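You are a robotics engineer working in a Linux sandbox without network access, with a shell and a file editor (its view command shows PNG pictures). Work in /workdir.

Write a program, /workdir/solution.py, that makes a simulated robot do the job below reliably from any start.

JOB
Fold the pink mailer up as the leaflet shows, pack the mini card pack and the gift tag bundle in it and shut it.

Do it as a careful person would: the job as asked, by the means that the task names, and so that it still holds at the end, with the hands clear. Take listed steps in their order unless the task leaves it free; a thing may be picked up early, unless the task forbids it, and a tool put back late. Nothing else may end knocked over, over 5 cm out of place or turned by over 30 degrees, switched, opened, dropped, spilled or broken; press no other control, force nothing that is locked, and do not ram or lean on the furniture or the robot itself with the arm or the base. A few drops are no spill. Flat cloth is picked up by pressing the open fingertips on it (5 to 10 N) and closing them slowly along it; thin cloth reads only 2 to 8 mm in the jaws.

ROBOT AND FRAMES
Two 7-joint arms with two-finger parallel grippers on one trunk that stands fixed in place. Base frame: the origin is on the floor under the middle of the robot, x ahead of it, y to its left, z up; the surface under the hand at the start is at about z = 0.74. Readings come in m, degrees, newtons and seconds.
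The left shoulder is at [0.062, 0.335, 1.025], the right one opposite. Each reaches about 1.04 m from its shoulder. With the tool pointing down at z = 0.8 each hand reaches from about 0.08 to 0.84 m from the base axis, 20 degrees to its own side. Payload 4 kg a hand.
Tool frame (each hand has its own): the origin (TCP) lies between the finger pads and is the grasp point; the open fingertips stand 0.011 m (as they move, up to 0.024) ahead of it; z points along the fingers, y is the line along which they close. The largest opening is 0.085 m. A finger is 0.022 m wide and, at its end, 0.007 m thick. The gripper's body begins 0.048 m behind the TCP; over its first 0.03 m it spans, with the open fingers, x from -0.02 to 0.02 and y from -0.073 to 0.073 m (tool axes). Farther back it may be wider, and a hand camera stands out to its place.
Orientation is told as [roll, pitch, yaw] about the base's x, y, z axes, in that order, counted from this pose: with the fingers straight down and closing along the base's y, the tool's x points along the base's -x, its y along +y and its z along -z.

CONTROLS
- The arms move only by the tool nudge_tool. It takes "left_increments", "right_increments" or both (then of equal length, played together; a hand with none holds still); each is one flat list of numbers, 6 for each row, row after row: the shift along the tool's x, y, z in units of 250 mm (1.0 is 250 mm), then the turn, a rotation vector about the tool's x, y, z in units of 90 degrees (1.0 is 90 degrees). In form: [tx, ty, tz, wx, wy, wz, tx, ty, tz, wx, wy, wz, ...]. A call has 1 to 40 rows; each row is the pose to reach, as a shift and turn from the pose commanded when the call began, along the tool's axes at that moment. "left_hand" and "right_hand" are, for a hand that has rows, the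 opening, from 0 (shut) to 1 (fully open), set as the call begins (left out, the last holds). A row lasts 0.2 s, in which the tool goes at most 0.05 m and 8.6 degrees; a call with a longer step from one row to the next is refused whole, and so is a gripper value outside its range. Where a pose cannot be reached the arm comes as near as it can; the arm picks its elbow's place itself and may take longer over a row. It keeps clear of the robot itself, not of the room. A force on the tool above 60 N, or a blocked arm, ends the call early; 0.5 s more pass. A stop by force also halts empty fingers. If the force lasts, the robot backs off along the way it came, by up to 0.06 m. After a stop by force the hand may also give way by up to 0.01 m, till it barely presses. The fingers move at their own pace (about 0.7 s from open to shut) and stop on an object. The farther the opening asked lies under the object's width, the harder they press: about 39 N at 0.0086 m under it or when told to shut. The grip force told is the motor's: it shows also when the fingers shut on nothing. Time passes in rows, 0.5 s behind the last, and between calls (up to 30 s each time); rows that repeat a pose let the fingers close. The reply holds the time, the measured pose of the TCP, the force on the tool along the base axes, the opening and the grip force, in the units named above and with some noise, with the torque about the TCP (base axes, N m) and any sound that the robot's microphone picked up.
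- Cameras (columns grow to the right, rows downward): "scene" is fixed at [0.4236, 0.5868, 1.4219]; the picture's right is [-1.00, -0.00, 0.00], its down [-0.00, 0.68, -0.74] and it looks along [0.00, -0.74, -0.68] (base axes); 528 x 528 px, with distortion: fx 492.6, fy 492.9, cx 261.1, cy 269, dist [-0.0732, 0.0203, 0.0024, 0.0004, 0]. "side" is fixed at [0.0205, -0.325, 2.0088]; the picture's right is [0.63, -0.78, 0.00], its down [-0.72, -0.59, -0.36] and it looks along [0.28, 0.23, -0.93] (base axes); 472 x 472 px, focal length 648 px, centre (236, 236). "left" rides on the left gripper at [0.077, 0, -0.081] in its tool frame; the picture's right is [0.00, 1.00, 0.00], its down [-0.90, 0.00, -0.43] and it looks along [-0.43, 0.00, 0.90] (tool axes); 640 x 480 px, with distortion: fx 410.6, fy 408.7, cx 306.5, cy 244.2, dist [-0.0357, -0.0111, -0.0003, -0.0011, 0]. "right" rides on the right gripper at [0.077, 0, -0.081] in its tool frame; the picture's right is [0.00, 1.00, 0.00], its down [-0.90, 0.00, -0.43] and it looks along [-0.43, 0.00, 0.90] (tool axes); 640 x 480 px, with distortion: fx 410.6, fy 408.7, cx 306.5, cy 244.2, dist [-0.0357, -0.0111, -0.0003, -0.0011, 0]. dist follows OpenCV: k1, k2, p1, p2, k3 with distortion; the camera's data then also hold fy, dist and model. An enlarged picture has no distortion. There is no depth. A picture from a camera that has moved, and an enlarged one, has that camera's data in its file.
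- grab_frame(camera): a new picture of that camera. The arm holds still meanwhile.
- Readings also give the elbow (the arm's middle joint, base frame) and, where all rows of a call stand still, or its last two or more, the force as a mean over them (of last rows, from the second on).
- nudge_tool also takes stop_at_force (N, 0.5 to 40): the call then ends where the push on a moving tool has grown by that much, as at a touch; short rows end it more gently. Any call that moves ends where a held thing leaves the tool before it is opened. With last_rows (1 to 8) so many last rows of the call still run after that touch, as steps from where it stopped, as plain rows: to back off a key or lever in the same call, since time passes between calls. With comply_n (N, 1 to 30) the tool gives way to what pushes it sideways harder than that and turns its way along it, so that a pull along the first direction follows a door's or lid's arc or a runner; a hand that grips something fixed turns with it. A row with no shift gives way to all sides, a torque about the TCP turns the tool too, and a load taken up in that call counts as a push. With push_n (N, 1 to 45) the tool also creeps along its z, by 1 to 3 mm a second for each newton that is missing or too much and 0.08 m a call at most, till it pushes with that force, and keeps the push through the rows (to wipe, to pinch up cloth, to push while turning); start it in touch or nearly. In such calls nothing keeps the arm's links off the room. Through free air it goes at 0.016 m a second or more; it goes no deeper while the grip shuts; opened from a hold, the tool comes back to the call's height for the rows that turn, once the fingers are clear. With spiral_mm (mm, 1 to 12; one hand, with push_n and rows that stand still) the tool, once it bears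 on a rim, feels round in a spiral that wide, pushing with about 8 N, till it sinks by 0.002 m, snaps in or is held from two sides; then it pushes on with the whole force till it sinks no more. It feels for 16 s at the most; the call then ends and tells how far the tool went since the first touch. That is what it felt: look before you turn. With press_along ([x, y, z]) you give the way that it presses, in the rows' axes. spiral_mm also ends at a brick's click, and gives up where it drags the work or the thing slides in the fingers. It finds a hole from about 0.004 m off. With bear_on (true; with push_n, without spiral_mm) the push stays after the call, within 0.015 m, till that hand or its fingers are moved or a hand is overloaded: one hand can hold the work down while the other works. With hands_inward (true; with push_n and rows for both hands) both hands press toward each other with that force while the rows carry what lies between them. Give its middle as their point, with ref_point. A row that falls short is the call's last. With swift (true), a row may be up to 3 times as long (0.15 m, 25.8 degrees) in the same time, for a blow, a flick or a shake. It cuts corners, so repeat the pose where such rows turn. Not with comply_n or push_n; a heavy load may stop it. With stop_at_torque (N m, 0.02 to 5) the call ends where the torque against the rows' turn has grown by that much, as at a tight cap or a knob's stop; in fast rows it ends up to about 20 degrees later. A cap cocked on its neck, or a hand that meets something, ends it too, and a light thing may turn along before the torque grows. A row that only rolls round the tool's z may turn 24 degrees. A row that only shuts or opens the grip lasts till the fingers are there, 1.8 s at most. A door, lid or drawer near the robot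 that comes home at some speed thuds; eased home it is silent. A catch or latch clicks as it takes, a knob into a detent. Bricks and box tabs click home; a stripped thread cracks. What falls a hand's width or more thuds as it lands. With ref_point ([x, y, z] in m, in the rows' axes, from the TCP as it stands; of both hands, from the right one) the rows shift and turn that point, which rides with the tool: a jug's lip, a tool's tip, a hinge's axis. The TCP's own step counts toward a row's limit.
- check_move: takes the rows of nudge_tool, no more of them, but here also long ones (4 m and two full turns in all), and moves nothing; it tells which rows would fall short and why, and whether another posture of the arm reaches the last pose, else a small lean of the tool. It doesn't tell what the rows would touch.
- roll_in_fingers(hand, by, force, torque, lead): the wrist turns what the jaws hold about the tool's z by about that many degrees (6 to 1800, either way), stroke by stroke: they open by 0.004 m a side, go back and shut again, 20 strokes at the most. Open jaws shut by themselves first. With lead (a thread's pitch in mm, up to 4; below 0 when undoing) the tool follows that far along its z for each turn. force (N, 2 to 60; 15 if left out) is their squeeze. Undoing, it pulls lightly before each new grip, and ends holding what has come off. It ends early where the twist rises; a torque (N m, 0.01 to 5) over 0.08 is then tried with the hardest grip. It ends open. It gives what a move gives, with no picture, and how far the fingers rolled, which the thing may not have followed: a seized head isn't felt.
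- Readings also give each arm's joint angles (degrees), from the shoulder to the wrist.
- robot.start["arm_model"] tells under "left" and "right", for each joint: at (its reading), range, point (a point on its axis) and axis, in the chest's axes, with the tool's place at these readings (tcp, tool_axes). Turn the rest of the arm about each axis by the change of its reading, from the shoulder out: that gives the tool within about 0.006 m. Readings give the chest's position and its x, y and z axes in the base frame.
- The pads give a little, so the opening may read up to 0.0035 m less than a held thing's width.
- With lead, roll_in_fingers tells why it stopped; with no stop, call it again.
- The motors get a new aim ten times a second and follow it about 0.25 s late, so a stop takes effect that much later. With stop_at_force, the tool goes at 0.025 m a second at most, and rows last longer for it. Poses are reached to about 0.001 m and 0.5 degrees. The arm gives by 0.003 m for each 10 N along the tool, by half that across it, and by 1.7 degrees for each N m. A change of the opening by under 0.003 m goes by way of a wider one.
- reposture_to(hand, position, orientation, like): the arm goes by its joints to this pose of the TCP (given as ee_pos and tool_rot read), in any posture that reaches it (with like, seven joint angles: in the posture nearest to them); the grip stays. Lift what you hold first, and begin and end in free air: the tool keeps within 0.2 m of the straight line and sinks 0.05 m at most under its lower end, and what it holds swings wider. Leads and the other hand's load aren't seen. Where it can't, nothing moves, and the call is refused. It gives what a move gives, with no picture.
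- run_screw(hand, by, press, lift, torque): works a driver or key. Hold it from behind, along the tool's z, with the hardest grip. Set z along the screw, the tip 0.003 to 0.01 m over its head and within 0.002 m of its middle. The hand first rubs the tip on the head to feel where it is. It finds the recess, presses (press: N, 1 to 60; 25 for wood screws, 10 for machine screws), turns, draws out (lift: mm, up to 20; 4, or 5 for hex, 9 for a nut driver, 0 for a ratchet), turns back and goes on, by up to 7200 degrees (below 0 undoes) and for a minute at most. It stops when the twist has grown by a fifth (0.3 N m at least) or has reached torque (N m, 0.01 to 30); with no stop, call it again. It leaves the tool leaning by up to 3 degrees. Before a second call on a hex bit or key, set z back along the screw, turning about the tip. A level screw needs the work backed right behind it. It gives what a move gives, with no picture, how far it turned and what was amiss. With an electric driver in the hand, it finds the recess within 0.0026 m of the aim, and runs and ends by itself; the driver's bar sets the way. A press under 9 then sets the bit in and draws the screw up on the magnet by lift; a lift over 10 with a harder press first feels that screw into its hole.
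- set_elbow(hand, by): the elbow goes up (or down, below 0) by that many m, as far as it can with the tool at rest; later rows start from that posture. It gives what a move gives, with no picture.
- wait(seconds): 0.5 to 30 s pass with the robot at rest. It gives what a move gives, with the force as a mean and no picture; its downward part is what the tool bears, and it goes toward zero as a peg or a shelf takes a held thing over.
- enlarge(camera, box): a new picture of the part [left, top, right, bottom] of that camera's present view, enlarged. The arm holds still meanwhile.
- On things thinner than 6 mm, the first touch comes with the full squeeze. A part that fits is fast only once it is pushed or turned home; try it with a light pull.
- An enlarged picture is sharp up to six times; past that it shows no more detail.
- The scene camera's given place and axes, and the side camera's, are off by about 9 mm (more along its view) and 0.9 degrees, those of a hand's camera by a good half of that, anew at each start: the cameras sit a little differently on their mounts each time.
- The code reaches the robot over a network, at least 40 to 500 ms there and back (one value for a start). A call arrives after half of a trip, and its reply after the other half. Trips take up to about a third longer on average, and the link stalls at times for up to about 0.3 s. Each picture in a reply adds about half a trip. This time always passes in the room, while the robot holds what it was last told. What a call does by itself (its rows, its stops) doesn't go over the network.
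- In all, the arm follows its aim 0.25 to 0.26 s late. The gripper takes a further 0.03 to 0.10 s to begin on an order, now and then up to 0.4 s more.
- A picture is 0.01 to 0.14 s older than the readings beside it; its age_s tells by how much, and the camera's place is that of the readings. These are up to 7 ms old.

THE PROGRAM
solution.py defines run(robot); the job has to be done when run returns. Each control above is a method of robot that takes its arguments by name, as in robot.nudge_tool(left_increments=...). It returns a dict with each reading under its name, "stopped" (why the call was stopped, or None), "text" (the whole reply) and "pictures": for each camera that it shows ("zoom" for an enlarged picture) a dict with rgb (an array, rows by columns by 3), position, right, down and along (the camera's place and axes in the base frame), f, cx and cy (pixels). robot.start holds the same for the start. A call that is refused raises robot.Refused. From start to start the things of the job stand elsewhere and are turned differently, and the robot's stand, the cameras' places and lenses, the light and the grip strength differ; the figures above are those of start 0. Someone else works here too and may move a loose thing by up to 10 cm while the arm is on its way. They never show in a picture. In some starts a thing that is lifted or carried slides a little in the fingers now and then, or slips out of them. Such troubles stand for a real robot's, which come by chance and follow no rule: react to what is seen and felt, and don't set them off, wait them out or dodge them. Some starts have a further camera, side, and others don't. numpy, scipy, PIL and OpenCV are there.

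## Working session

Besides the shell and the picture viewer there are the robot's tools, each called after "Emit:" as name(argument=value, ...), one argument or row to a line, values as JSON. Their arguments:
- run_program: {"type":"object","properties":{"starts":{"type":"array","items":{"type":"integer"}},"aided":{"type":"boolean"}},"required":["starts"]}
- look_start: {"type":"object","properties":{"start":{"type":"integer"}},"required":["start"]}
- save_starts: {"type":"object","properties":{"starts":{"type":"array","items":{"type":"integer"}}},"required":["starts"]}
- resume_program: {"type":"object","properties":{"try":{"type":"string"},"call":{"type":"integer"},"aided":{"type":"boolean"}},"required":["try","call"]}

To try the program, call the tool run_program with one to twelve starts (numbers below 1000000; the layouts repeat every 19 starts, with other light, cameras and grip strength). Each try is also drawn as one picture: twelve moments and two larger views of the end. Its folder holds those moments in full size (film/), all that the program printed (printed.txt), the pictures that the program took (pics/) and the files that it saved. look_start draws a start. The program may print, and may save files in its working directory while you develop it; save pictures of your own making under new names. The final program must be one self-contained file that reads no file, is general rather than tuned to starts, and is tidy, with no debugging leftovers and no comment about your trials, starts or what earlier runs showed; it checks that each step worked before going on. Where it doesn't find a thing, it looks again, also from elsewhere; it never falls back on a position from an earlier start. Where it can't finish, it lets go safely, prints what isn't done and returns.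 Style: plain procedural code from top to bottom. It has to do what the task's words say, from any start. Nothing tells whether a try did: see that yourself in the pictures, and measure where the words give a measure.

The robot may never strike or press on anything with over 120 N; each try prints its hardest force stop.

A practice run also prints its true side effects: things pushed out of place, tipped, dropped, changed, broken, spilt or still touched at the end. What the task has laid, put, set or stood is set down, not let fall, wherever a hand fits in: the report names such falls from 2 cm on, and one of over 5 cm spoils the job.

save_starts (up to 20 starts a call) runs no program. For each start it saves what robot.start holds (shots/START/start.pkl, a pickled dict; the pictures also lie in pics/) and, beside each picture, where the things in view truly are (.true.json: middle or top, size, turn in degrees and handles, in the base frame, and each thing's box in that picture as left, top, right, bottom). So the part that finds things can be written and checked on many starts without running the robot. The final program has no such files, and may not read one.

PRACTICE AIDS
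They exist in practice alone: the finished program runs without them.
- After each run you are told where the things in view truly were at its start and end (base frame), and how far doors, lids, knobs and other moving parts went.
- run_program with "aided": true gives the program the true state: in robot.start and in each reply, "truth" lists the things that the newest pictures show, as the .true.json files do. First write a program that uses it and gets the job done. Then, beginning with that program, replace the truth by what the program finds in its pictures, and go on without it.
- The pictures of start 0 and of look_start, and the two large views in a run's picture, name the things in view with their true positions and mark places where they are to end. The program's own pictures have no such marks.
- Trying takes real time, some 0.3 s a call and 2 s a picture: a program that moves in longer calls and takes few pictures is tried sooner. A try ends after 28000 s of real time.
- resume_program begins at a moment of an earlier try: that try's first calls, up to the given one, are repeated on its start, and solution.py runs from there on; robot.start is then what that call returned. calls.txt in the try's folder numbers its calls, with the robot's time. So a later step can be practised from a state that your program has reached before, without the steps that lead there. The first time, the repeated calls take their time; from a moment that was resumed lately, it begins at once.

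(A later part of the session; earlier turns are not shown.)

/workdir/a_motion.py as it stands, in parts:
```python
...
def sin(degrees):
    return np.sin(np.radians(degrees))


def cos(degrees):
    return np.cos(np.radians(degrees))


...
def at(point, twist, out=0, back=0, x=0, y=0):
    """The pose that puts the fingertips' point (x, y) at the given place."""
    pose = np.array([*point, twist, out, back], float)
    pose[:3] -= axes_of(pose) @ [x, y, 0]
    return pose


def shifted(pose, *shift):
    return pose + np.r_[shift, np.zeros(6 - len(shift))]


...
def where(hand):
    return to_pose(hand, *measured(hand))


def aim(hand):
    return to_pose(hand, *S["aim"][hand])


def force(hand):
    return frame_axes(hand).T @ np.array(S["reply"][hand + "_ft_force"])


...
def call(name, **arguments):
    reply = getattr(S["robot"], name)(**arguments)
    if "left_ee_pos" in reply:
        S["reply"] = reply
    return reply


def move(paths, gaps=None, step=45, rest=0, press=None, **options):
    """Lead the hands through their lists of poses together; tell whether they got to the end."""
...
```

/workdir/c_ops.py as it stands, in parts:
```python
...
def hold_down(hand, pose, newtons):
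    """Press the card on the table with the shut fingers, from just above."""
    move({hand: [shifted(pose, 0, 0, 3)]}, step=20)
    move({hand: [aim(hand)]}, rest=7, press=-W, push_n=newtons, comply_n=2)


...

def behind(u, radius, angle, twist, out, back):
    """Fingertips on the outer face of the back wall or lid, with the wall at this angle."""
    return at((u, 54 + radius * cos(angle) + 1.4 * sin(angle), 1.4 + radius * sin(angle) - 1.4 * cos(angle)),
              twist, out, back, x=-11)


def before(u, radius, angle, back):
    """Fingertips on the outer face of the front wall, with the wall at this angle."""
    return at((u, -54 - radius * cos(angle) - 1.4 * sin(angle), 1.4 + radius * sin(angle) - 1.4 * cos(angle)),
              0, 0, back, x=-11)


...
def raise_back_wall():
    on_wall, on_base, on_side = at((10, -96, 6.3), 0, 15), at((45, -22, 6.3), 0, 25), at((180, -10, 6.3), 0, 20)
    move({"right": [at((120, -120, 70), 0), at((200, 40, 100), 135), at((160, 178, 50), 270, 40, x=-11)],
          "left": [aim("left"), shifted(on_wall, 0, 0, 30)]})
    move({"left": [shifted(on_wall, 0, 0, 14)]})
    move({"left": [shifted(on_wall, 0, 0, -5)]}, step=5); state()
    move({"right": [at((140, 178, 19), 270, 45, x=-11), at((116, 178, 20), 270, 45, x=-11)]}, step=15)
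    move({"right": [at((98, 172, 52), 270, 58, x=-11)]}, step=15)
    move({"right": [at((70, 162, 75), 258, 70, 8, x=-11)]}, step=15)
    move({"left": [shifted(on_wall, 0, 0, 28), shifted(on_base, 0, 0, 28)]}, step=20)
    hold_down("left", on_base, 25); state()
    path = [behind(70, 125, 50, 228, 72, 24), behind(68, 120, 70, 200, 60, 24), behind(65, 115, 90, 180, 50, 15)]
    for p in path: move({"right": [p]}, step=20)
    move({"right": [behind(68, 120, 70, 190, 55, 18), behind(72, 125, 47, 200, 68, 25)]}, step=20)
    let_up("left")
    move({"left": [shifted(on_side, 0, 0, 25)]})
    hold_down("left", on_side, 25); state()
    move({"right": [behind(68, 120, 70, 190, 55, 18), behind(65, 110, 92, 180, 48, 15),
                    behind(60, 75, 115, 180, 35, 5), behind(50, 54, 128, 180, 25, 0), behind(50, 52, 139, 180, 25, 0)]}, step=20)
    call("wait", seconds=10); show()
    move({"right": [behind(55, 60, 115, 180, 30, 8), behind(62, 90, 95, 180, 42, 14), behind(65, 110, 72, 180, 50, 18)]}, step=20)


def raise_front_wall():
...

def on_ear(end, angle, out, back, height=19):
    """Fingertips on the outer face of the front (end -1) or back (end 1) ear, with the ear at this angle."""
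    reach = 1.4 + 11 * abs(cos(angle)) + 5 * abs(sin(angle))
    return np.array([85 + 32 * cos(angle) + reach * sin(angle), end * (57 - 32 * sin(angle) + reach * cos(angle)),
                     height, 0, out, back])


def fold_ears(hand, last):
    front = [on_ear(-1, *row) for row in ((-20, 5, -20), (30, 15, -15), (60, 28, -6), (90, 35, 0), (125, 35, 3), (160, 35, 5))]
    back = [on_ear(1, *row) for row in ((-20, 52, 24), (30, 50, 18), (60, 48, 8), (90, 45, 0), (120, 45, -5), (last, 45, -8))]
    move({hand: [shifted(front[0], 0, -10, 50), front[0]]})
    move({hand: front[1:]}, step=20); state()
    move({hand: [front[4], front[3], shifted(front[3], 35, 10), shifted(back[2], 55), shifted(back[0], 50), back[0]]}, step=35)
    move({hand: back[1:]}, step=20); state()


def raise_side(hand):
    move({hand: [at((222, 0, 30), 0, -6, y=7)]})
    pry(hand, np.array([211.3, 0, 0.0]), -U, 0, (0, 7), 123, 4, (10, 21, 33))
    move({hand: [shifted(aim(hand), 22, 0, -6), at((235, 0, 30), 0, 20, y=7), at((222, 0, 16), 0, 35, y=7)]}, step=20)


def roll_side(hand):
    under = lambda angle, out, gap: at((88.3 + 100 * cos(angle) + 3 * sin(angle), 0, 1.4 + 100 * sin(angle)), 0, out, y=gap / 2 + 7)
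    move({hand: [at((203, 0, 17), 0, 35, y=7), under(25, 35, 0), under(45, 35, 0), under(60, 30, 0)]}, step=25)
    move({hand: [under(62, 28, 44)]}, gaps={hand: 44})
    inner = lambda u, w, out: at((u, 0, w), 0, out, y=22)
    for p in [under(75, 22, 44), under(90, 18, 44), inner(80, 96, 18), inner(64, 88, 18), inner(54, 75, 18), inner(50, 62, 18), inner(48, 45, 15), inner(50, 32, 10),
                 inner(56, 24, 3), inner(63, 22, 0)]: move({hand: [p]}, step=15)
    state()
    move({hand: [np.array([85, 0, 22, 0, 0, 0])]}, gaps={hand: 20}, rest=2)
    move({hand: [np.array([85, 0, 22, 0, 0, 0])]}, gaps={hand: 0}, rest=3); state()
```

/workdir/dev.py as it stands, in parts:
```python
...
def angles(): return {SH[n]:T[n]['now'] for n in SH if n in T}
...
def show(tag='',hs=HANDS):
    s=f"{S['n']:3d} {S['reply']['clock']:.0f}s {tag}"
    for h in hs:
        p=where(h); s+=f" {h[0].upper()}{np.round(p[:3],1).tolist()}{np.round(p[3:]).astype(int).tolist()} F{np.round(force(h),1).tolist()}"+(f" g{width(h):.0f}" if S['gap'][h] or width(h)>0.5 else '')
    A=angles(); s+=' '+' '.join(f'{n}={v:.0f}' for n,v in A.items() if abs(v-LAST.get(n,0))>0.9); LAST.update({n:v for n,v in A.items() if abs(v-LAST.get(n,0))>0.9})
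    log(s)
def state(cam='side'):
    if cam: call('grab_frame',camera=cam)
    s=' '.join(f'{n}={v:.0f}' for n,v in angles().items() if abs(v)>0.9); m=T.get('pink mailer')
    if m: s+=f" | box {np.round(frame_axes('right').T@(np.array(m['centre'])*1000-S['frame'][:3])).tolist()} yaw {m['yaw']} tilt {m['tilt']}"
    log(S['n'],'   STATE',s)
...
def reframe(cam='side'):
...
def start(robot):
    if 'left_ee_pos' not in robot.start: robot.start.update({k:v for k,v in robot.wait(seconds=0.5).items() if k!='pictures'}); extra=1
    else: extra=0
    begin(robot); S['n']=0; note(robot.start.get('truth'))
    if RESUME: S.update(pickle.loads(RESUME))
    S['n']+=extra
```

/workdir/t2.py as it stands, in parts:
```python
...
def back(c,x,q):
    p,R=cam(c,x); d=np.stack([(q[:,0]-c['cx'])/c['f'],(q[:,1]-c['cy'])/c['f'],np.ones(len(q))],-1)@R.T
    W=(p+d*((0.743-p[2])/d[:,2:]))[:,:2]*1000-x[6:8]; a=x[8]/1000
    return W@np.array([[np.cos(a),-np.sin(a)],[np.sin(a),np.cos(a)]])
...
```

```bash
cd /workdir && python3 - <<'EOF'
s=open('c_ops.py').read()
s=s.replace("-U, 0, (0, 7), 123, 4, (10, 21, 33))","-U, 0, (0, 7), 61, 8, (12, 28, 44, 60))")
s=s.replace("move({hand: [shifted(aim(hand), 22, 0, -6), at((235, 0, 30), 0, 20, y=7), at((222, 0, 16), 0, 35, y=7)]}, step=20)","move({hand: [shifted(aim(hand), 20, 0, -8), at((225, 0, 25), 0, 15, y=7), at((222, 0, 11), 0, 30, y=7)]}, step=15)")
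s=s.replace("88.3 + 100 * cos(angle) + 3 * sin(angle), 0, 1.4 + 100 * sin(angle)","88.3 + 90 * cos(angle) + 3 * sin(angle), 0, 1.4 + 90 * sin(angle)")
s=s.replace("move({hand: [at((203, 0, 17), 0, 35, y=7), under(25, 35, 0), under(45, 35, 0), under(60, 30, 0)]}, step=25)","for p in [at((200, 0, 12), 0, 35, y=7), under(15, 35, 0), under(30, 35, 0), under(45, 35, 0), under(60, 30, 0)]: move({hand: [p]}, step=20)")
s=s.replace("inner(80, 96, 18), inner(64, 88, 18)","inner(78, 91, 18), inner(64, 85, 18)")
open('c_ops.py','w').write(s)
EOF
cat > e.py <<'EOF'
def run(robot):
    start(robot)
    raise_side('left'); state()
    if angles()['Li']<4: return
    roll_side('left')
EOF
./mk 25 70; cat runs/025_start5/calls.txt | sed -n '68,74p' | cut -c1-100
```

```text
/workdir/runs/025_start5
68 132.0 s grab_frame
69 134.4 s nudge_tool
70 134.6 s grab_frame
71 136.8 s nudge_tool
72 138.0 s nudge_tool
73 139.7 s nudge_tool
74 140.8 s nudge_tool
```

Emit:
resume_program(
  try="025_start5",
  call=70,
  aided=true,
)

```text
start 5: the program ran to its end; ended at 168 s after 30 calls; force stops 0; side effects: card mailer is still touched; card mailer right back ear is still touched; card mailer left side is still touched; card mailer left inner is still touched; picture: runs/026_start5/film.png
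truly, at the start (base frame, m): pink mailer middle [0.475, -0.041, 0.741], turned -86.0 degrees; mini card pack middle [0.557, 0.264, 0.749], turned -24.0 degrees; pink mailer inside top [0.479, -0.041, 0.743], turned -86.0 degrees; gift tag bundle middle [0.515, -0.371, 0.749], turned 172.0 degrees; pink mailer left inner wall middle [0.462, 0.141, 0.741], turned to 0.0 degrees (shut 90.0, open 0.0); pink mailer left wall top middle [0.464, 0.109, 0.741], turned to 0.0 degrees (shut 90.0, open 0.0); pink mailer right front ear middle [0.402, -0.156, 0.741], turned to -0.0 degrees (shut 90.0, open 0.0); pink mailer left outer wall middle [0.466, 0.076, 0.741], turned to -0.0 degrees (shut 90.0, open 0.0); pink mailer right wall top middle [0.487, -0.192, 0.741], turned to 0.0 degrees (shut 90.0, open 0.0); pink mailer right outer wall middle [0.484, -0.159, 0.741], turned to -0.0 degrees (shut 90.0, open 0.0); pink mailer right inner wall middle [0.489, -0.224, 0.741], turned to 0.0 degrees (shut 90.0, open 0.0); pink mailer left front ear middle [0.385, 0.061, 0.741], turned to -0.0 degrees (shut 90.0, open 0.0); pink mailer left back ear middle [0.549, 0.073, 0.741], turned to 0.0 degrees (shut 90.0, open 0.0); pink mailer front wall middle [0.392, -0.048, 0.741], turned to 0.0 degrees (shut 90.0, open 0.0); pink mailer right back ear middle [0.565, -0.144, 0.741], turned to 0.0 degrees (shut 90.0, open 0.0); pink mailer back wall middle [0.559, -0.035, 0.741], turned to -0.0 degrees (shut 90.0, open 0.0)
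truly, at the end (base frame, m): pink mailer middle [0.444, -0.001, 0.741], turned -88.0 degrees; mini card pack middle [0.556, 0.215, 0.749], turned -24.0 degrees; pink mailer inside top [0.448, -0.001, 0.743], turned -88.0 degrees; gift tag bundle middle [0.515, -0.371, 0.749], turned 172.0 degrees; pink mailer left inner wall middle [0.441, 0.068, 0.782], turned to 114.0 degrees (shut 90.0, open 0.0); pink mailer left wall top middle [0.44, 0.086, 0.804], turned to 32.6 degrees (shut 90.0, open 0.0); pink mailer left outer wall middle [0.44, 0.087, 0.771], turned to 89.5 degrees (shut 90.0, open 0.0); pink mailer right back ear middle [0.498, -0.064, 0.773], turned to 145.2 degrees (shut 90.0, open 0.0); pink mailer left front ear middle [0.401, 0.082, 0.775], turned to 89.5 degrees (shut 90.0, open 0.0); pink mailer left back ear middle [0.482, 0.086, 0.776], turned to 89.3 degrees (shut 90.0, open 0.0); pink mailer right outer wall middle [0.449, -0.119, 0.742], turned to 0.1 degrees (shut 90.0, open 0.0); pink mailer right front ear middle [0.408, -0.093, 0.775], turned to 77.8 degrees (shut 90.0, open 0.0); pink mailer right wall top middle [0.451, -0.152, 0.742], turned to -0.2 degrees (shut 90.0, open 0.0); pink mailer back wall middle [0.509, 0.002, 0.769], turned to 69.0 degrees (shut 90.0, open 0.0); pink mailer front wall middle [0.382, -0.004, 0.769], turned to 73.2 degrees (shut 90.0, open 0.0); pink mailer right inner wall middle [0.452, -0.184, 0.742], turned to 0.2 degrees (shut 90.0, open 0.0)
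truly, parts that move: pink mailer left inner wall turns from 90 (shut) to 0 (open) degrees: 0 at the start, 0 to 114.5 on the way, 114 at the end; pink mailer left wall top turns from 90 (shut) to 0 (open) degrees: 0 at the start, -0.6 to 35.5 on the way, 32.6 at the end; pink mailer right front ear turns from 90 (shut) to 0 (open) degrees: -0 at the start, -1.1 to 151.5 on the way, 77.8 at the end; pink mailer left outer wall turns from 90 (shut) to 0 (open) degrees: -0 at the start, -0.1 to 95.9 on the way, 89.5 at the end; pink mailer right wall top turns from 90 (shut) to 0 (open) degrees: 0 at the start, -0.2 to 0 on the way, -0.2 at the end; pink mailer right outer wall turns from 90 (shut) to 0 (open) degrees: -0 at the start, -0 to 0.3 on the way, 0.1 at the end; pink mailer right inner wall turns from 90 (shut) to 0 (open) degrees: 0 at the start, 0 to 0.2 on the way, 0.2 at the end; pink mailer left front ear turns from 90 (shut) to 0 (open) degrees: -0 at the start, -1.1 to 155.4 on the way, 89.5 at the end
```

```bash
cd /workdir && ./lg
```

```text
02:40:30
runs/026_start5
 71 134s  L[228.9 1.3 31.6][0 -6 0] F[-0.1 -0.2 -0.3] F=74 B=69 Rfe=78 Rbe=146 Rw=1
 72 135s  L[223.7 -1.5 5.2][0 -6 0] F[-0.6 0.7 0.2] 
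 73 137s  L[218.2 0.0 0.4][0 -6 0] F[6.4 0.6 1.7] Lfe=80
 74 138s  L[218.2 0.0 0.3][0 -6 0] F[8.2 0.7 0.8] 
 75 139s  L[216.7 -0.3 12.4][0 -6 0] F[7.3 -1.0 0.3] Lt=5 Li=5
 76 141s  L[210.5 -0.4 28.9][0 -6 0] F[8.7 -0.6 3.0] Lt=14 Li=14
 77 142s  L[199.3 -0.4 43.6][0 -6 0] F[5.5 -0.7 4.0] Lbe=81 Lt=15 Li=32
 78 144s  L[184.2 -0.5 54.0][0 -6 0] F[2.8 -1.6 4.2] Lt=14 Li=52
 79 146s  L[226.8 -0.2 8.2][0 30 0] F[-0.2 0.4 0.3] Lt=1 Li=22
80    STATE F=74 B=69 Lt=1 Li=22 Rfe=78 Rbe=146 Rw=1 | box [-2.0 -0.0 1.0] yaw -87.0 tilt 0
 81 148s  L[206.0 0.2 7.1][0 35 0] F[-0.2 -0.1 0.1] Lo=1 Lt=3 Li=24
 82 149s  L[183.5 -0.6 21.1][0 35 0] F[1.3 -0.3 0.7] Lo=3 Lt=10 Li=41
 83 150s  L[174.5 -0.1 41.7][0 35 0] F[0.5 -0.4 -0.5] Lo=17 Li=38
 84 152s  L[160.8 0.3 60.0][0 35 0] F[0.5 -1.2 -0.8] Lo=30
 85 153s  L[143.4 -0.3 76.4][0 30 0] F[0.9 0.3 0.8] Lo=43
 86 154s  L[161.2 0.9 67.6][0 28 0] F[1.1 0.8 -0.8] g44 Lo=45
 87 155s  L[143.3 0.1 78.3][0 23 0] F[0.6 -0.1 -0.4] g44 Lo=57
 88 157s  L[119.8 -0.2 84.0][0 18 0] F[0.9 0.5 0.6] g44 Lfe=83 Lo=72
 89 158s  L[100.0 -0.4 84.7][0 18 0] F[0.5 -1.3 0.7] g44 Lfe=88 Lbe=88 Lo=86 Lt=8 Li=35
 90 159s  L[86.4 0.1 78.5][0 18 0] F[1.9 0.2 -0.2] g44 Lfe=97 Lbe=95 Lo=92 Lt=11 Li=40
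 91 160s  L[75.7 -0.2 69.2][0 18 0] F[1.7 1.8 2.9] g44 Lfe=110 Lbe=105 Lo=96 Lt=17 Li=51
 92 161s  L[70.9 -0.8 55.0][0 18 0] F[1.2 0.1 2.5] g44 Lbe=106 Lt=31 Li=61
 93 162s  L[69.5 -0.2 39.3][0 15 0] F[-1.2 0.0 1.2] g44 F=73 Lfe=101 Lbe=101 Lo=93 Lt=36 Li=83
 94 163s  L[72.3 -0.9 27.4][0 11 0] F[-0.5 0.5 1.9] g44 Lfe=89 Lbe=89 Lo=89 Lt=33 Li=102
 95 164s  L[76.4 -0.1 25.3][0 4 0] F[-2.7 -0.4 5.6] g45 Lt=31 Li=110
 96 164s  L[78.0 -0.2 25.2][0 1 0] F[-9.3 -1.5 5.3] g45 Li=111
97    STATE F=73 B=69 Lfe=89 Lbe=89 Lo=89 Lt=31 Li=111 Rfe=78 Rbe=146 | box [-2.0 -0.0 1.0] yaw -87.0 tilt 0
 98 166s  L[77.0 0.7 25.8][0 1 0] F[-11.8 -0.7 6.2] g32 Li=114
 99 168s  L[77.3 0.7 25.9][0 1 0] F[-11.6 -0.4 5.4] g32 Lt=32
100    STATE F=73 B=69 Lfe=90 Lbe=89 Lo=90 Lt=32 Li=114 Rfe=78 Rbe=145 | box [-4.0 0.0 1.0] yaw -88.0 tilt 0
```

```bash
cd /workdir && cat > e.py <<'EOF'
def run(robot):
    start(robot)
    move({"right": [at((35, -123, 8.3), 0, 0, -20, x=-11), at((35, -108, 8.3), 0, 0, -20, x=-11)]}, step=8)
    move({"right": [before(35, 52, a, -20) for a in (20, 35, 50, 65, 80, 95, 110, 125, 138)]}, step=15)
    for a in (144,150,156,162,168,174):
        move({"right": [before(35, 52, a, -12)]}, step=5)
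        if np.linalg.norm(force('right'))>36: break
    call("wait", seconds=10); show()
    move({"right": [before(35, 52, a, -20) for a in (140,120, 100, 80, 60)]}, step=20); state()
    move({'right':[at((80,-110,70),0,5,-20)]})
    front = [on_ear(-1, *row) for row in ((-45, 5, -20), (-10,5,-20),(30, 15, -15), (60, 28, -6), (90, 35, 0), (125, 35, 3), (160, 35, 5))]
    move({'right': [shifted(front[0], 0, -10, 50), front[0]]})
    for p in front[1:]+front[-2:3:-1]: move({'right': [p]}, step=20)
    move({'right':[shifted(front[4],30,0,0),shifted(front[4],50,0,70),at((100,-100,90),0),before(35,52,65,-20)]}); state()
    move({"right": [before(35, 52, a, -20) for a in (80,95)]}, step=10)
    move({"right": [before(35, 52, a, -20) for a in (80,65)]}, step=10); state()
EOF
./mk 24 47
```

```text
/workdir/runs/024_start5
```

Emit:
resume_program(
  try="024_start5",
  call=47,
  aided=true,
)

```text
start 5: the program ran to its end; ended at 128 s after 26 calls; force stops 0; side effects: card mailer is still touched; picture: runs/027_start5/film.png
truly, at the start (base frame, m): pink mailer middle [0.475, -0.041, 0.741], turned -86.0 degrees; mini card pack middle [0.557, 0.264, 0.749], turned -24.0 degrees; pink mailer inside top [0.479, -0.041, 0.743], turned -86.0 degrees; gift tag bundle middle [0.515, -0.371, 0.749], turned 172.0 degrees; pink mailer left inner wall middle [0.462, 0.141, 0.741], turned to 0.0 degrees (shut 90.0, open 0.0); pink mailer left wall top middle [0.464, 0.109, 0.741], turned to 0.0 degrees (shut 90.0, open 0.0); pink mailer right front ear middle [0.402, -0.156, 0.741], turned to -0.0 degrees (shut 90.0, open 0.0); pink mailer left outer wall middle [0.466, 0.076, 0.741], turned to -0.0 degrees (shut 90.0, open 0.0); pink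 mailer right wall top middle [0.487, -0.192, 0.741], turned to 0.0 degrees (shut 90.0, open 0.0); pink mailer right outer wall middle [0.484, -0.159, 0.741], turned to -0.0 degrees (shut 90.0, open 0.0); pink mailer right inner wall middle [0.489, -0.224, 0.741], turned to 0.0 degrees (shut 90.0, open 0.0); pink mailer left front ear middle [0.385, 0.061, 0.741], turned to -0.0 degrees (shut 90.0, open 0.0); pink mailer left back ear middle [0.549, 0.073, 0.741], turned to 0.0 degrees (shut 90.0, open 0.0); pink mailer front wall middle [0.392, -0.048, 0.741], turned to 0.0 degrees (shut 90.0, open 0.0); pink mailer right back ear middle [0.565, -0.144, 0.741], turned to 0.0 degrees (shut 90.0, open 0.0); pink mailer back wall middle [0.559, -0.035, 0.741], turned to -0.0 degrees (shut 90.0, open 0.0)
truly, at the end (base frame, m): pink mailer middle [0.446, -0.003, 0.741], turned -84.0 degrees; mini card pack middle [0.557, 0.264, 0.749], turned -24.0 degrees; pink mailer inside top [0.45, -0.002, 0.743], turned -84.0 degrees; gift tag bundle middle [0.515, -0.371, 0.749], turned 172.0 degrees; pink mailer front wall middle [0.393, -0.008, 0.771], turned to 90.3 degrees (shut 90.0, open 0.0); pink mailer left outer wall middle [0.434, 0.115, 0.742], turned to 0.2 degrees (shut 90.0, open 0.0); pink mailer back wall middle [0.508, 0.004, 0.77], turned to 75.0 degrees (shut 90.0, open 0.0); pink mailer left back ear middle [0.496, 0.112, 0.769], turned to 0.0 degrees (shut 90.0, open 0.0); pink mailer left front ear middle [0.368, 0.094, 0.77], turned to -37.6 degrees (shut 90.0, open 0.0); pink mailer right front ear middle [0.425, -0.092, 0.769], turned to 85.0 degrees (shut 90.0, open 0.0); pink mailer left wall top middle [0.431, 0.148, 0.742], turned to -0.5 degrees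 (shut 90.0, open 0.0); pink mailer left lid wing middle [0.518, 0.104, 0.85], turned to 0.0 degrees (shut 90.0, open 0.0); pink mailer lid middle [0.528, 0.006, 0.849], turned to 0.5 degrees (shut 90.0, open 0.0); pink mailer left inner wall middle [0.428, 0.18, 0.742], turned to 0.5 degrees (shut 90.0, open 0.0); pink mailer right outer wall middle [0.458, -0.12, 0.741], turned to 0.0 degrees (shut 90.0, open 0.0); pink mailer right wall top middle [0.462, -0.153, 0.742], turned to 0.5 degrees (shut 90.0, open 0.0)
truly, parts that move: pink mailer left inner wall turns from 90 (shut) to 0 (open) degrees: 0 at the start, 0 to 0.9 on the way, 0.5 at the end; pink mailer left wall top turns from 90 (shut) to 0 (open) degrees: 0 at the start, -0.8 to 0.2 on the way, -0.5 at the end; pink mailer right front ear turns from 90 (shut) to 0 (open) degrees: -0 at the start, -67.8 to 166.4 on the way, 85 at the end; pink mailer left outer wall turns from 90 (shut) to 0 (open) degrees: -0 at the start, -0.1 to 3.8 on the way, 0.2 at the end; pink mailer right wall top turns from 90 (shut) to 0 (open) degrees: 0 at the start, -0.2 to 0.5 on the way, 0.5 at the end; pink mailer right outer wall turns from 90 (shut) to 0 (open) degrees: -0 at the start, -0 to 0.5 on the way, 0 at the end; pink mailer right inner wall turns from 90 (shut) to 0 (open) degrees: 0 at the start, 0 to 0.3 on the way, 0.2 at the end; pink mailer left front ear turns from 90 (shut) to 0 (open) degrees: -0 at the start, -67.8 to 2 on the way, -37.6 at the end
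```

```bash
cd /workdir && ./lg
```

```text
02:46:06
runs/027_start5
 48 88s  R[35.9 -121.0 4.5][0 0 -20] F[0.2 -2.6 -0.3] F=14 B=76 Lfe=1
 49 90s  R[35.9 -29.0 35.3][0 0 -20] F[0.3 -4.9 1.4] F=136 Lfe=-2 Rfe=-2
 50 92s  R[36.0 -26.5 33.9][0 0 -12] F[0.5 -4.2 6.3] F=140 Lfe=-9 Rfe=-9
 51 93s  R[35.8 -24.6 31.8][0 0 -12] F[2.3 -10.5 10.9] F=143 Lfe=-16 Rfe=-16
 52 94s  R[35.4 -20.9 29.9][0 0 -12] F[3.3 -9.9 16.2] F=146 Lfe=-23 Rfe=-23
 53 95s  R[35.1 -19.2 27.8][0 0 -12] F[5.4 -13.7 22.6] F=148 Lfe=-30 Rfe=-30
 54 96s  R[35.3 -17.8 25.5][0 0 -13] F[5.9 -14.8 27.9] F=151 Lfe=-42 Rfe=-42
 55 97s  R[35.1 -15.6 21.6][0 0 -13] F[5.8 -13.0 29.5] F=156 Lfe=-59 Rfe=-59
 56 108s  L[44.0 11.2 3.2][0 31 -1] F[1.6 6.2 21.3] R[34.6 -14.2 19.9][0 0 -13] F[5.3 -9.2 24.8] F=158 Lfe=-68 Rfe=-68
 57 110s  R[35.4 -92.6 42.8][0 0 -20] F[0.1 -0.8 -0.1] F=94 Lfe=-38 Rfe=-38
58    STATE F=94 B=76 Lfe=-38 Rfe=-38 | box [-2.0 1.0 1.0] yaw -86.0 tilt 0
 59 111s  R[78.3 -112.7 72.4][0 5 -20] F[0.3 0.9 -0.1] 
 60 113s  R[97.8 -89.7 20.7][0 5 -20] F[0.6 0.2 -0.1] 
 61 114s  R[113.3 -76.3 20.2][0 5 -20] F[-1.0 -0.6 -0.3] Rfe=-24
 62 115s  R[118.0 -53.5 20.8][0 15 -15] F[-0.1 -0.9 -0.2] Rfe=14
 63 116s  R[111.7 -35.5 21.1][0 28 -6] F[2.3 -3.0 2.6] B=75 Rfe=41
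 64 117s  R[91.9 -23.6 21.0][0 35 0] F[0.4 0.1 0.5] F=92 Rfe=87
 65 118s  R[77.4 -23.6 21.9][0 35 3] F[1.3 0.9 -0.1] F=89 Rfe=132
 66 119s  R[60.0 -33.5 21.0][0 35 5] F[1.8 0.7 -0.6] F=81 Rfe=166
 67 120s  R[75.7 -23.8 20.2][0 35 3] F[0.7 1.1 0.8] Rfe=130
 68 121s  R[91.5 -24.7 21.0][0 35 0] F[-0.5 -0.3 0.4] Rfe=88
 69 124s  R[35.0 -88.1 44.0][0 0 -20] F[-0.0 -0.5 0.9] Rfe=85
70    STATE F=81 B=75 Lfe=-38 Rfe=85 | box [-3.0 2.0 1.0] yaw -84.0 tilt 0
 71 126s  R[34.3 -61.8 50.6][0 0 -20] F[0.6 -0.5 -0.5] F=90
 72 127s  R[34.3 -88.3 46.1][0 0 -20] F[-0.2 -0.5 0.2] 
73    STATE F=90 B=75 Lfe=-38 Rfe=85 | box [-2.0 2.0 1.0] yaw -84.0 tilt 0
```

```bash
cd /workdir && python3 - <<'EOF'
s=open('c_ops.py').read()
s=s.replace('''    hold_down("left", on_side, 25); state()
    move({"right": [behind(68, 120, 70, 190, 55, 18), behind(65, 110, 92''','''    hold_down("left", on_side, 34); state()


def overfold_back_wall():
    move({"right": [behind(68, 120, 70, 190, 55, 18), behind(65, 110, 92''')
s=s.replace('''behind(50, 52, 139, 180, 25, 0)]}, step=20)
    call("wait", seconds=10); show()''','''behind(50, 52, 139, 180, 25, 0)]}, step=20)
    crease("right", -sin(18) * V - cos(18) * W, 28)''')
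s=s.replace('''move({"right": [behind(55, 60, 115, 180, 30, 8)''','''move({"right": [behind(50, 54, 132, 180, 25, 0), behind(55, 60, 115, 180, 30, 8)''')
s=s.replace('''    call("wait", seconds=10); show()
    move({"right": [before(35, 52, a, -20) for a in (120,''','''    crease("right", sin(18) * V - cos(18) * W, 22)
    move({"right": [before(35, 52, a, -20) for a in (135, 120,''')
s=s.replace('''def behind(''','''def crease(hand, direction, newtons):
    """Keep a fold pressed long enough for the card to take it."""
    move({hand: [aim(hand)]}, rest=9, press=direction, push_n=newtons)
    call("wait", seconds=8); show()


def behind(''',1)
s=s.replace("height=19","height=15")
s=s.replace("def fold_ears(hand, last):","def fold_ears(hand):").replace("(last, 45, -8)","(160, 50, -15)").replace("(120, 45, -5)","(125, 48, -8)")
s=s.replace("((-20, 5, -20), (30","((-35, 5, -20), (0, 8, -20), (30").replace("((-20, 52, 24), (30","((-35, 52, 24), (0, 52, 24), (30")
s=s.replace("[front[4], front[3], shifted(front[3], 35, 10), shifted(back[2], 55), shifted(back[0], 50), back[0]]","[front[5], front[4], shifted(front[4], 35, 10, 5), shifted(back[3], 55, 0, 10), shifted(back[0], 55, 0, 10), back[0]]")
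s=s.replace('''    move({hand: back[1:]}, step=20); state()
''','''    move({hand: back[1:]}, step=20)
    move({hand: [back[5], back[4], shifted(back[4], 45, -10, 10)]}, step=30); state()


def grip_front_wall():
    grip = np.array([45, -55.6, 32, 90, 25, -3.0])
    move({"right": [np.array([140, -20, 100, 30, 30, 0]), shifted(grip, 25, 0, 55)], "left": [shifted(where("left"), 0, 0, 20), shifted(where("left"), 5, 0, 75)]}, gaps={"right": 44})
    move({"right": [grip]}, step=25)
    move({}, gaps={"right": 0}, rest=2)


def straighten_back_wall():
    move({"left": [np.array([175, 20, 70, 0, 50, 10]), np.array([170, 108, 105, 0, 52, 24]), np.array([105, 108, 110, 0, 52, 24])]})
    move({"left": [np.array([105, 58, 110, 0, 52, 24])]}, step=15)
    move({"left": [np.array([110, 85, 110, 0, 52, 24]), np.array([180, 80, 105, 0, 45, 15]), np.array([225, 20, 70, 0, 10, 0])]}); state()
''')
a=s.index('def roll_side')
s=s[:a]+'''def roll_side(hand):
    under = lambda angle, out, gap: at((88.3 + 90 * cos(angle) + 3 * sin(angle), 0, 1.4 + 90 * sin(angle)), 0, out, -angle / 11, y=gap / 2 + 7)
    move({hand: [at((200, 0, 12), 0, 35, y=7), under(15, 35, 0), under(30, 35, 0), under(45, 35, 0), under(60, 30, 0)]}, step=20)
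    move({hand: [under(62, 28, 44)]}, gaps={hand: 44})
    inner = lambda u, w, out: at((u, 0, w), 0, out, -8, y=22)
    move({hand: [under(75, 22, 44), under(90, 18, 44), inner(78, 91, 18)]}, step=15)
    for p in [inner(64, 85, 18), inner(54, 75, 18), inner(50, 62, 18), inner(48, 45, 15), inner(50, 32, 10),
                 inner(56, 24, 3), inner(63, 22, 0)]: move({hand: [p]}, step=15)
    state()
    move({hand: [np.array([85, 0, 22, 0, 0, -8])]}, gaps={hand: 20}, rest=2)
    move({hand: [np.array([85, 0, 22, 0, 0, -8])]}, gaps={hand: 0}, rest=3); state()
'''
open('c_ops.py','w').write(s)
EOF
cat > e.py <<'EOF'
def run(robot):
    start(robot); reframe()
    overfold_back_wall(); state(); reframe()
    raise_front_wall(); state()
    move({'right':[at((80,-110,70),0,5,-20)]})
    fold_ears('right')
    grip_front_wall(); state()
    fold_ears('left')
    straighten_back_wall()
    raise_side('left'); state()
    if angles()['Li']<4: return
    roll_side('left')
EOF
./mk 24 38
```

```text
/workdir/runs/024_start5
```

Emit:
resume_program(
  try="024_start5",
  call=38,
  aided=true,
)

```text
start 5: the program ran to its end; ended at 161 s after 50 calls; force stops 0; side effects: none; picture: runs/028_start5/film.png
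truly, at the start (base frame, m): pink mailer middle [0.475, -0.041, 0.741], turned -86.0 degrees; mini card pack middle [0.557, 0.264, 0.749], turned -24.0 degrees; pink mailer inside top [0.479, -0.041, 0.743], turned -86.0 degrees; gift tag bundle middle [0.515, -0.371, 0.749], turned 172.0 degrees; pink mailer left inner wall middle [0.462, 0.141, 0.741], turned to 0.0 degrees (shut 90.0, open 0.0); pink mailer left wall top middle [0.464, 0.109, 0.741], turned to 0.0 degrees (shut 90.0, open 0.0); pink mailer right front ear middle [0.402, -0.156, 0.741], turned to -0.0 degrees (shut 90.0, open 0.0); pink mailer left outer wall middle [0.466, 0.076, 0.741], turned to -0.0 degrees (shut 90.0, open 0.0); pink mailer right wall top middle [0.487, -0.192, 0.741], turned to 0.0 degrees (shut 90.0, open 0.0); pink mailer right outer wall middle [0.484, -0.159, 0.741], turned to -0.0 degrees (shut 90.0, open 0.0); pink mailer right inner wall middle [0.489, -0.224, 0.741], turned to 0.0 degrees (shut 90.0, open 0.0); pink mailer left front ear middle [0.385, 0.061, 0.741], turned to -0.0 degrees (shut 90.0, open 0.0); pink mailer left back ear middle [0.549, 0.073, 0.741], turned to 0.0 degrees (shut 90.0, open 0.0); pink mailer front wall middle [0.392, -0.048, 0.741], turned to 0.0 degrees (shut 90.0, open 0.0); pink mailer right back ear middle [0.565, -0.144, 0.741], turned to 0.0 degrees (shut 90.0, open 0.0); pink mailer back wall middle [0.559, -0.035, 0.741], turned to -0.0 degrees (shut 90.0, open 0.0)
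truly, at the end (base frame, m): pink mailer middle [0.515, -0.089, 0.742], turned -51.0 degrees; mini card pack middle [0.561, 0.25, 0.749], turned -25.0 degrees; pink mailer inside top [0.518, -0.086, 0.743], turned -51.0 degrees; gift tag bundle middle [0.515, -0.371, 0.749], turned 172.0 degrees; pink mailer left front ear middle [0.4, -0.042, 0.769], turned to -11.4 degrees (shut 90.0, open 0.0); pink mailer left outer wall middle [0.441, 0.003, 0.742], turned to 0.0 degrees (shut 90.0, open 0.0); pink mailer front wall middle [0.472, -0.124, 0.771], turned to 86.7 degrees (shut 90.0, open 0.0); pink mailer left wall top middle [0.42, 0.029, 0.742], turned to 1.0 degrees (shut 90.0, open 0.0); pink mailer left inner wall middle [0.4, 0.054, 0.742], turned to 0.4 degrees (shut 90.0, open 0.0); pink mailer left back ear middle [0.497, 0.034, 0.77], turned to -23.2 degrees (shut 90.0, open 0.0); pink mailer left lid wing middle [0.499, 0.023, 0.854], turned to -19.6 degrees (shut 90.0, open 0.0); pink mailer back wall middle [0.557, -0.055, 0.771], turned to 91.3 degrees (shut 90.0, open 0.0); pink mailer lid middle [0.554, -0.057, 0.853], turned to 1.1 degrees (shut 90.0, open 0.0); pink mailer right front ear middle [0.537, -0.21, 0.769], turned to -10.1 degrees (shut 90.0, open 0.0); pink mailer tuck flap middle [0.552, -0.059, 0.931], turned to -0.0 degrees (shut 90.0, open 0.0); pink mailer right outer wall middle [0.59, -0.18, 0.742], turned to -0.0 degrees (shut 90.0, open 0.0)
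truly, parts that move: pink mailer left inner wall turns from 90 (shut) to 0 (open) degrees: 0 at the start, 0 to 0.9 on the way, 0.4 at the end; pink mailer left wall top turns from 90 (shut) to 0 (open) degrees: 0 at the start, -0.8 to 1 on the way, 1 at the end; pink mailer right front ear turns from 90 (shut) to 0 (open) degrees: -0 at the start, -27.9 to -0 on the way, -10.1 at the end; pink mailer left outer wall turns from 90 (shut) to 0 (open) degrees: -0 at the start, -0.1 to 3.8 on the way, 0 at the end; pink mailer right wall top turns from 90 (shut) to 0 (open) degrees: 0 at the start, -0.2 to 0.2 on the way, 0.2 at the end; pink mailer right outer wall turns from 90 (shut) to 0 (open) degrees: -0 at the start, -0 to 0.8 on the way, -0 at the end; pink mailer right inner wall turns from 90 (shut) to 0 (open) degrees: 0 at the start, 0 to 0.3 on the way, 0.3 at the end; pink mailer left front ear turns from 90 (shut) to 0 (open) degrees: -0 at the start, -31.5 to 2 on the way, -11.4 at the end
```

```bash
cd /workdir && ./lg
```

```text
02:53:20
runs/028_start5
39    frame [443.0 -3.9 740.0 -87.2] 8
 40 61s  R[51.1 26.9 41.0][180 25 0] F[1.2 2.5 5.1] B=136 lid=2 Lfe=1 Lbe=-1 Rbe=-1 Rw=1
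 41 64s  R[50.2 25.0 29.4][180 26 -1] F[0.4 4.3 24.4] B=147 Lbe=-20 Rbe=-20
 42 73s  L[167.9 3.9 2.8][-2 21 0] F[0.5 -1.6 24.5] R[50.1 20.7 22.3][180 25 -1] F[-0.9 2.1 13.1] B=157 Lbe=-60 Rbe=-60
 43 75s  R[65.0 97.8 99.2][181 49 19] F[-0.4 0.0 -0.2] B=94 Lbe=-31 Rbe=-31
44    STATE B=94 lid=1 Lfe=1 Lbe=-31 Rbe=-31 Rw=1 | box [0.0 -0.0 2.0] yaw -87.0 tilt 0
45    frame [443.0 -3.9 740.0 -87.2] 8
 46 77s  L[169.3 0.6 30.5][-2 20 1] F[0.1 -0.7 -0.2] 
 47 85s  L[42.0 6.1 21.7][0 30 0] F[0.2 -0.5 -0.7] R[35.5 -137.5 20.9][0 0 -20] F[0.6 -0.2 0.0] F=13 B=92
 48 86s  L[43.0 5.1 9.2][0 30 0] F[0.3 0.4 0.0] 
 49 88s  L[42.6 4.9 3.6][0 31 -1] F[2.2 -2.1 25.5] 
 50 90s  R[34.1 -120.4 3.9][0 0 -20] F[0.1 -0.6 0.0] 
 51 92s  R[36.6 -27.0 36.3][0 0 -20] F[1.9 0.1 5.3] F=133 Lfe=-0
 52 95s  R[36.9 -19.7 27.5][0 0 -21] F[6.6 -0.7 21.4] F=146 Lfe=-31 Rfe=-27
 53 104s  L[42.1 5.5 3.4][0 31 0] F[-0.7 0.6 22.2] R[36.8 -19.6 27.4][0 0 -21] F[6.3 -1.2 21.4] 
 54 106s  R[37.2 -94.5 42.7][-1 0 -19] F[-0.5 -0.4 -0.5] F=87 Lfe=-15 Rfe=-13
55    STATE F=87 B=92 lid=1 Lfe=-15 Lbe=-31 Rfe=-13 Rw=1 | box [40.0 -2.0 2.0] yaw -92.0 tilt 0
 56 108s  R[79.6 -109.7 70.2][0 5 -20] F[-0.4 0.1 0.3] 
 57 109s  R[101.7 -86.6 14.8][0 5 -20] F[0.2 1.4 0.1] 
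 58 112s  R[62.1 -32.7 19.1][0 35 5] F[4.8 -3.3 9.6] F=145 B=90 Lfe=-26 Rfe=-25
59    STATE F=144 B=90 lid=1 Lfe=-26 Lbe=-31 Rfe=-25 | box [39.0 11.0 1.0] yaw -84.0 tilt 0
 60 115s  R[110.2 89.0 21.8][0 52 24] F[13.9 -0.8 14.5] F=142 Lfe=-16 Lt=1 Lw=-41 Rfe=-11
 61 118s  R[61.4 32.4 15.0][0 50 -15] F[2.6 -1.9 0.7] F=113 B=110 lid=2 Rfe=-10
 62 120s  R[136.8 15.2 24.8][0 45 0] F[-0.2 0.0 0.3] F=87
63    STATE F=87 B=110 lid=3 Lfe=-16 Lbe=-31 Lt=1 Lw=-41 Rfe=-10 Rw=1 | box [25.0 74.0 1.0] yaw -47.0 tilt 0
 64 124s  L[56.2 2.6 77.8][0 30 0] F[-0.2 0.6 0.2] R[69.5 -54.5 87.7][90 25 -3] F[0.4 0.1 -0.2] g44 B=94 Lw=-20
 65 125s  R[44.5 -54.4 32.4][90 25 -3] F[-0.2 -0.3 0.3] g44 
 66 127s  R[44.8 -55.3 32.6][90 25 -3] F[-0.2 -0.4 1.2] 
67    STATE F=87 B=94 lid=2 Lfe=-16 Lbe=-31 Lt=1 Lw=-20 Rfe=-10 Rw=1 | box [31.0 74.0 2.0] yaw -46.0 tilt 0
 68 130s  L[102.7 -85.9 15.3][0 5 -20] F[-0.8 -0.5 0.5] 
 69 132s  L[58.7 -33.9 14.2][0 35 5] F[0.5 -0.4 1.0] 
70    STATE F=87 B=94 lid=2 Lfe=-16 Lbe=-31 Lt=1 Lw=-20 Rfe=-10 | box [31.0 74.0 2.0] yaw -46.0 tilt 0
 71 136s  L[102.3 86.6 15.1][0 52 24] F[0.4 0.2 -0.2] 
 72 138s  L[59.7 33.0 15.3][0 50 -15] F[-0.2 -0.0 -0.9] B=91 lid=1 Lfe=-11 Lbe=-23
 73 140s  L[136.7 13.9 24.6][0 45 0] F[-0.1 -0.2 -0.4] 
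74    STATE F=87 B=91 lid=1 Lfe=-11 Lbe=-23 Lt=1 Lw=-20 Rfe=-10 | box [88.0 68.0 2.0] yaw -51.0 tilt 0
 75 143s  L[103.1 107.8 110.4][0 52 24] F[-0.5 -0.2 -0.3] 
 76 144s  L[104.7 57.4 111.3][0 52 24] F[0.2 -0.2 0.5] 
 77 147s  L[223.9 19.9 69.0][0 10 0] F[-0.1 0.3 -1.2] 
78    STATE F=87 B=91 lid=1 Lfe=-11 Lbe=-23 Lt=1 Lw=-20 Rfe=-10 | box [88.0 68.0 2.0] yaw -51.0 tilt 0
 79 148s  L[228.2 0.0 29.7][0 -6 0] F[1.1 -0.6 0.3] 
 80 149s  L[222.6 -0.4 3.4][0 -6 0] F[-0.0 0.4 0.2] 
 81 151s  L[215.0 -0.2 0.3][0 -6 0] F[1.7 -0.0 3.6] 
 82 152s  L[211.3 -1.1 0.3][0 -6 0] F[1.9 -0.1 3.3] 
 83 153s  L[204.9 -0.9 11.8][0 -6 0] F[-0.4 -0.2 -0.2] 
 84 155s  L[186.5 -0.8 24.7][0 -6 0] F[1.0 -0.3 0.8] 
 85 156s  L[162.6 -0.5 34.1][0 -6 0] F[0.5 -0.1 0.2] 
 86 158s  L[134.3 -0.2 43.8][0 -6 0] F[-0.3 -0.1 0.1] 
 87 160s  L[228.2 0.7 7.5][0 30 0] F[1.1 -1.1 -0.2] 
88    STATE F=87 B=91 lid=1 Lfe=-11 Lbe=-23 Lt=1 Lw=-20 Rfe=-10 | box [88.0 68.0 2.0] yaw -51.0 tilt 0
```

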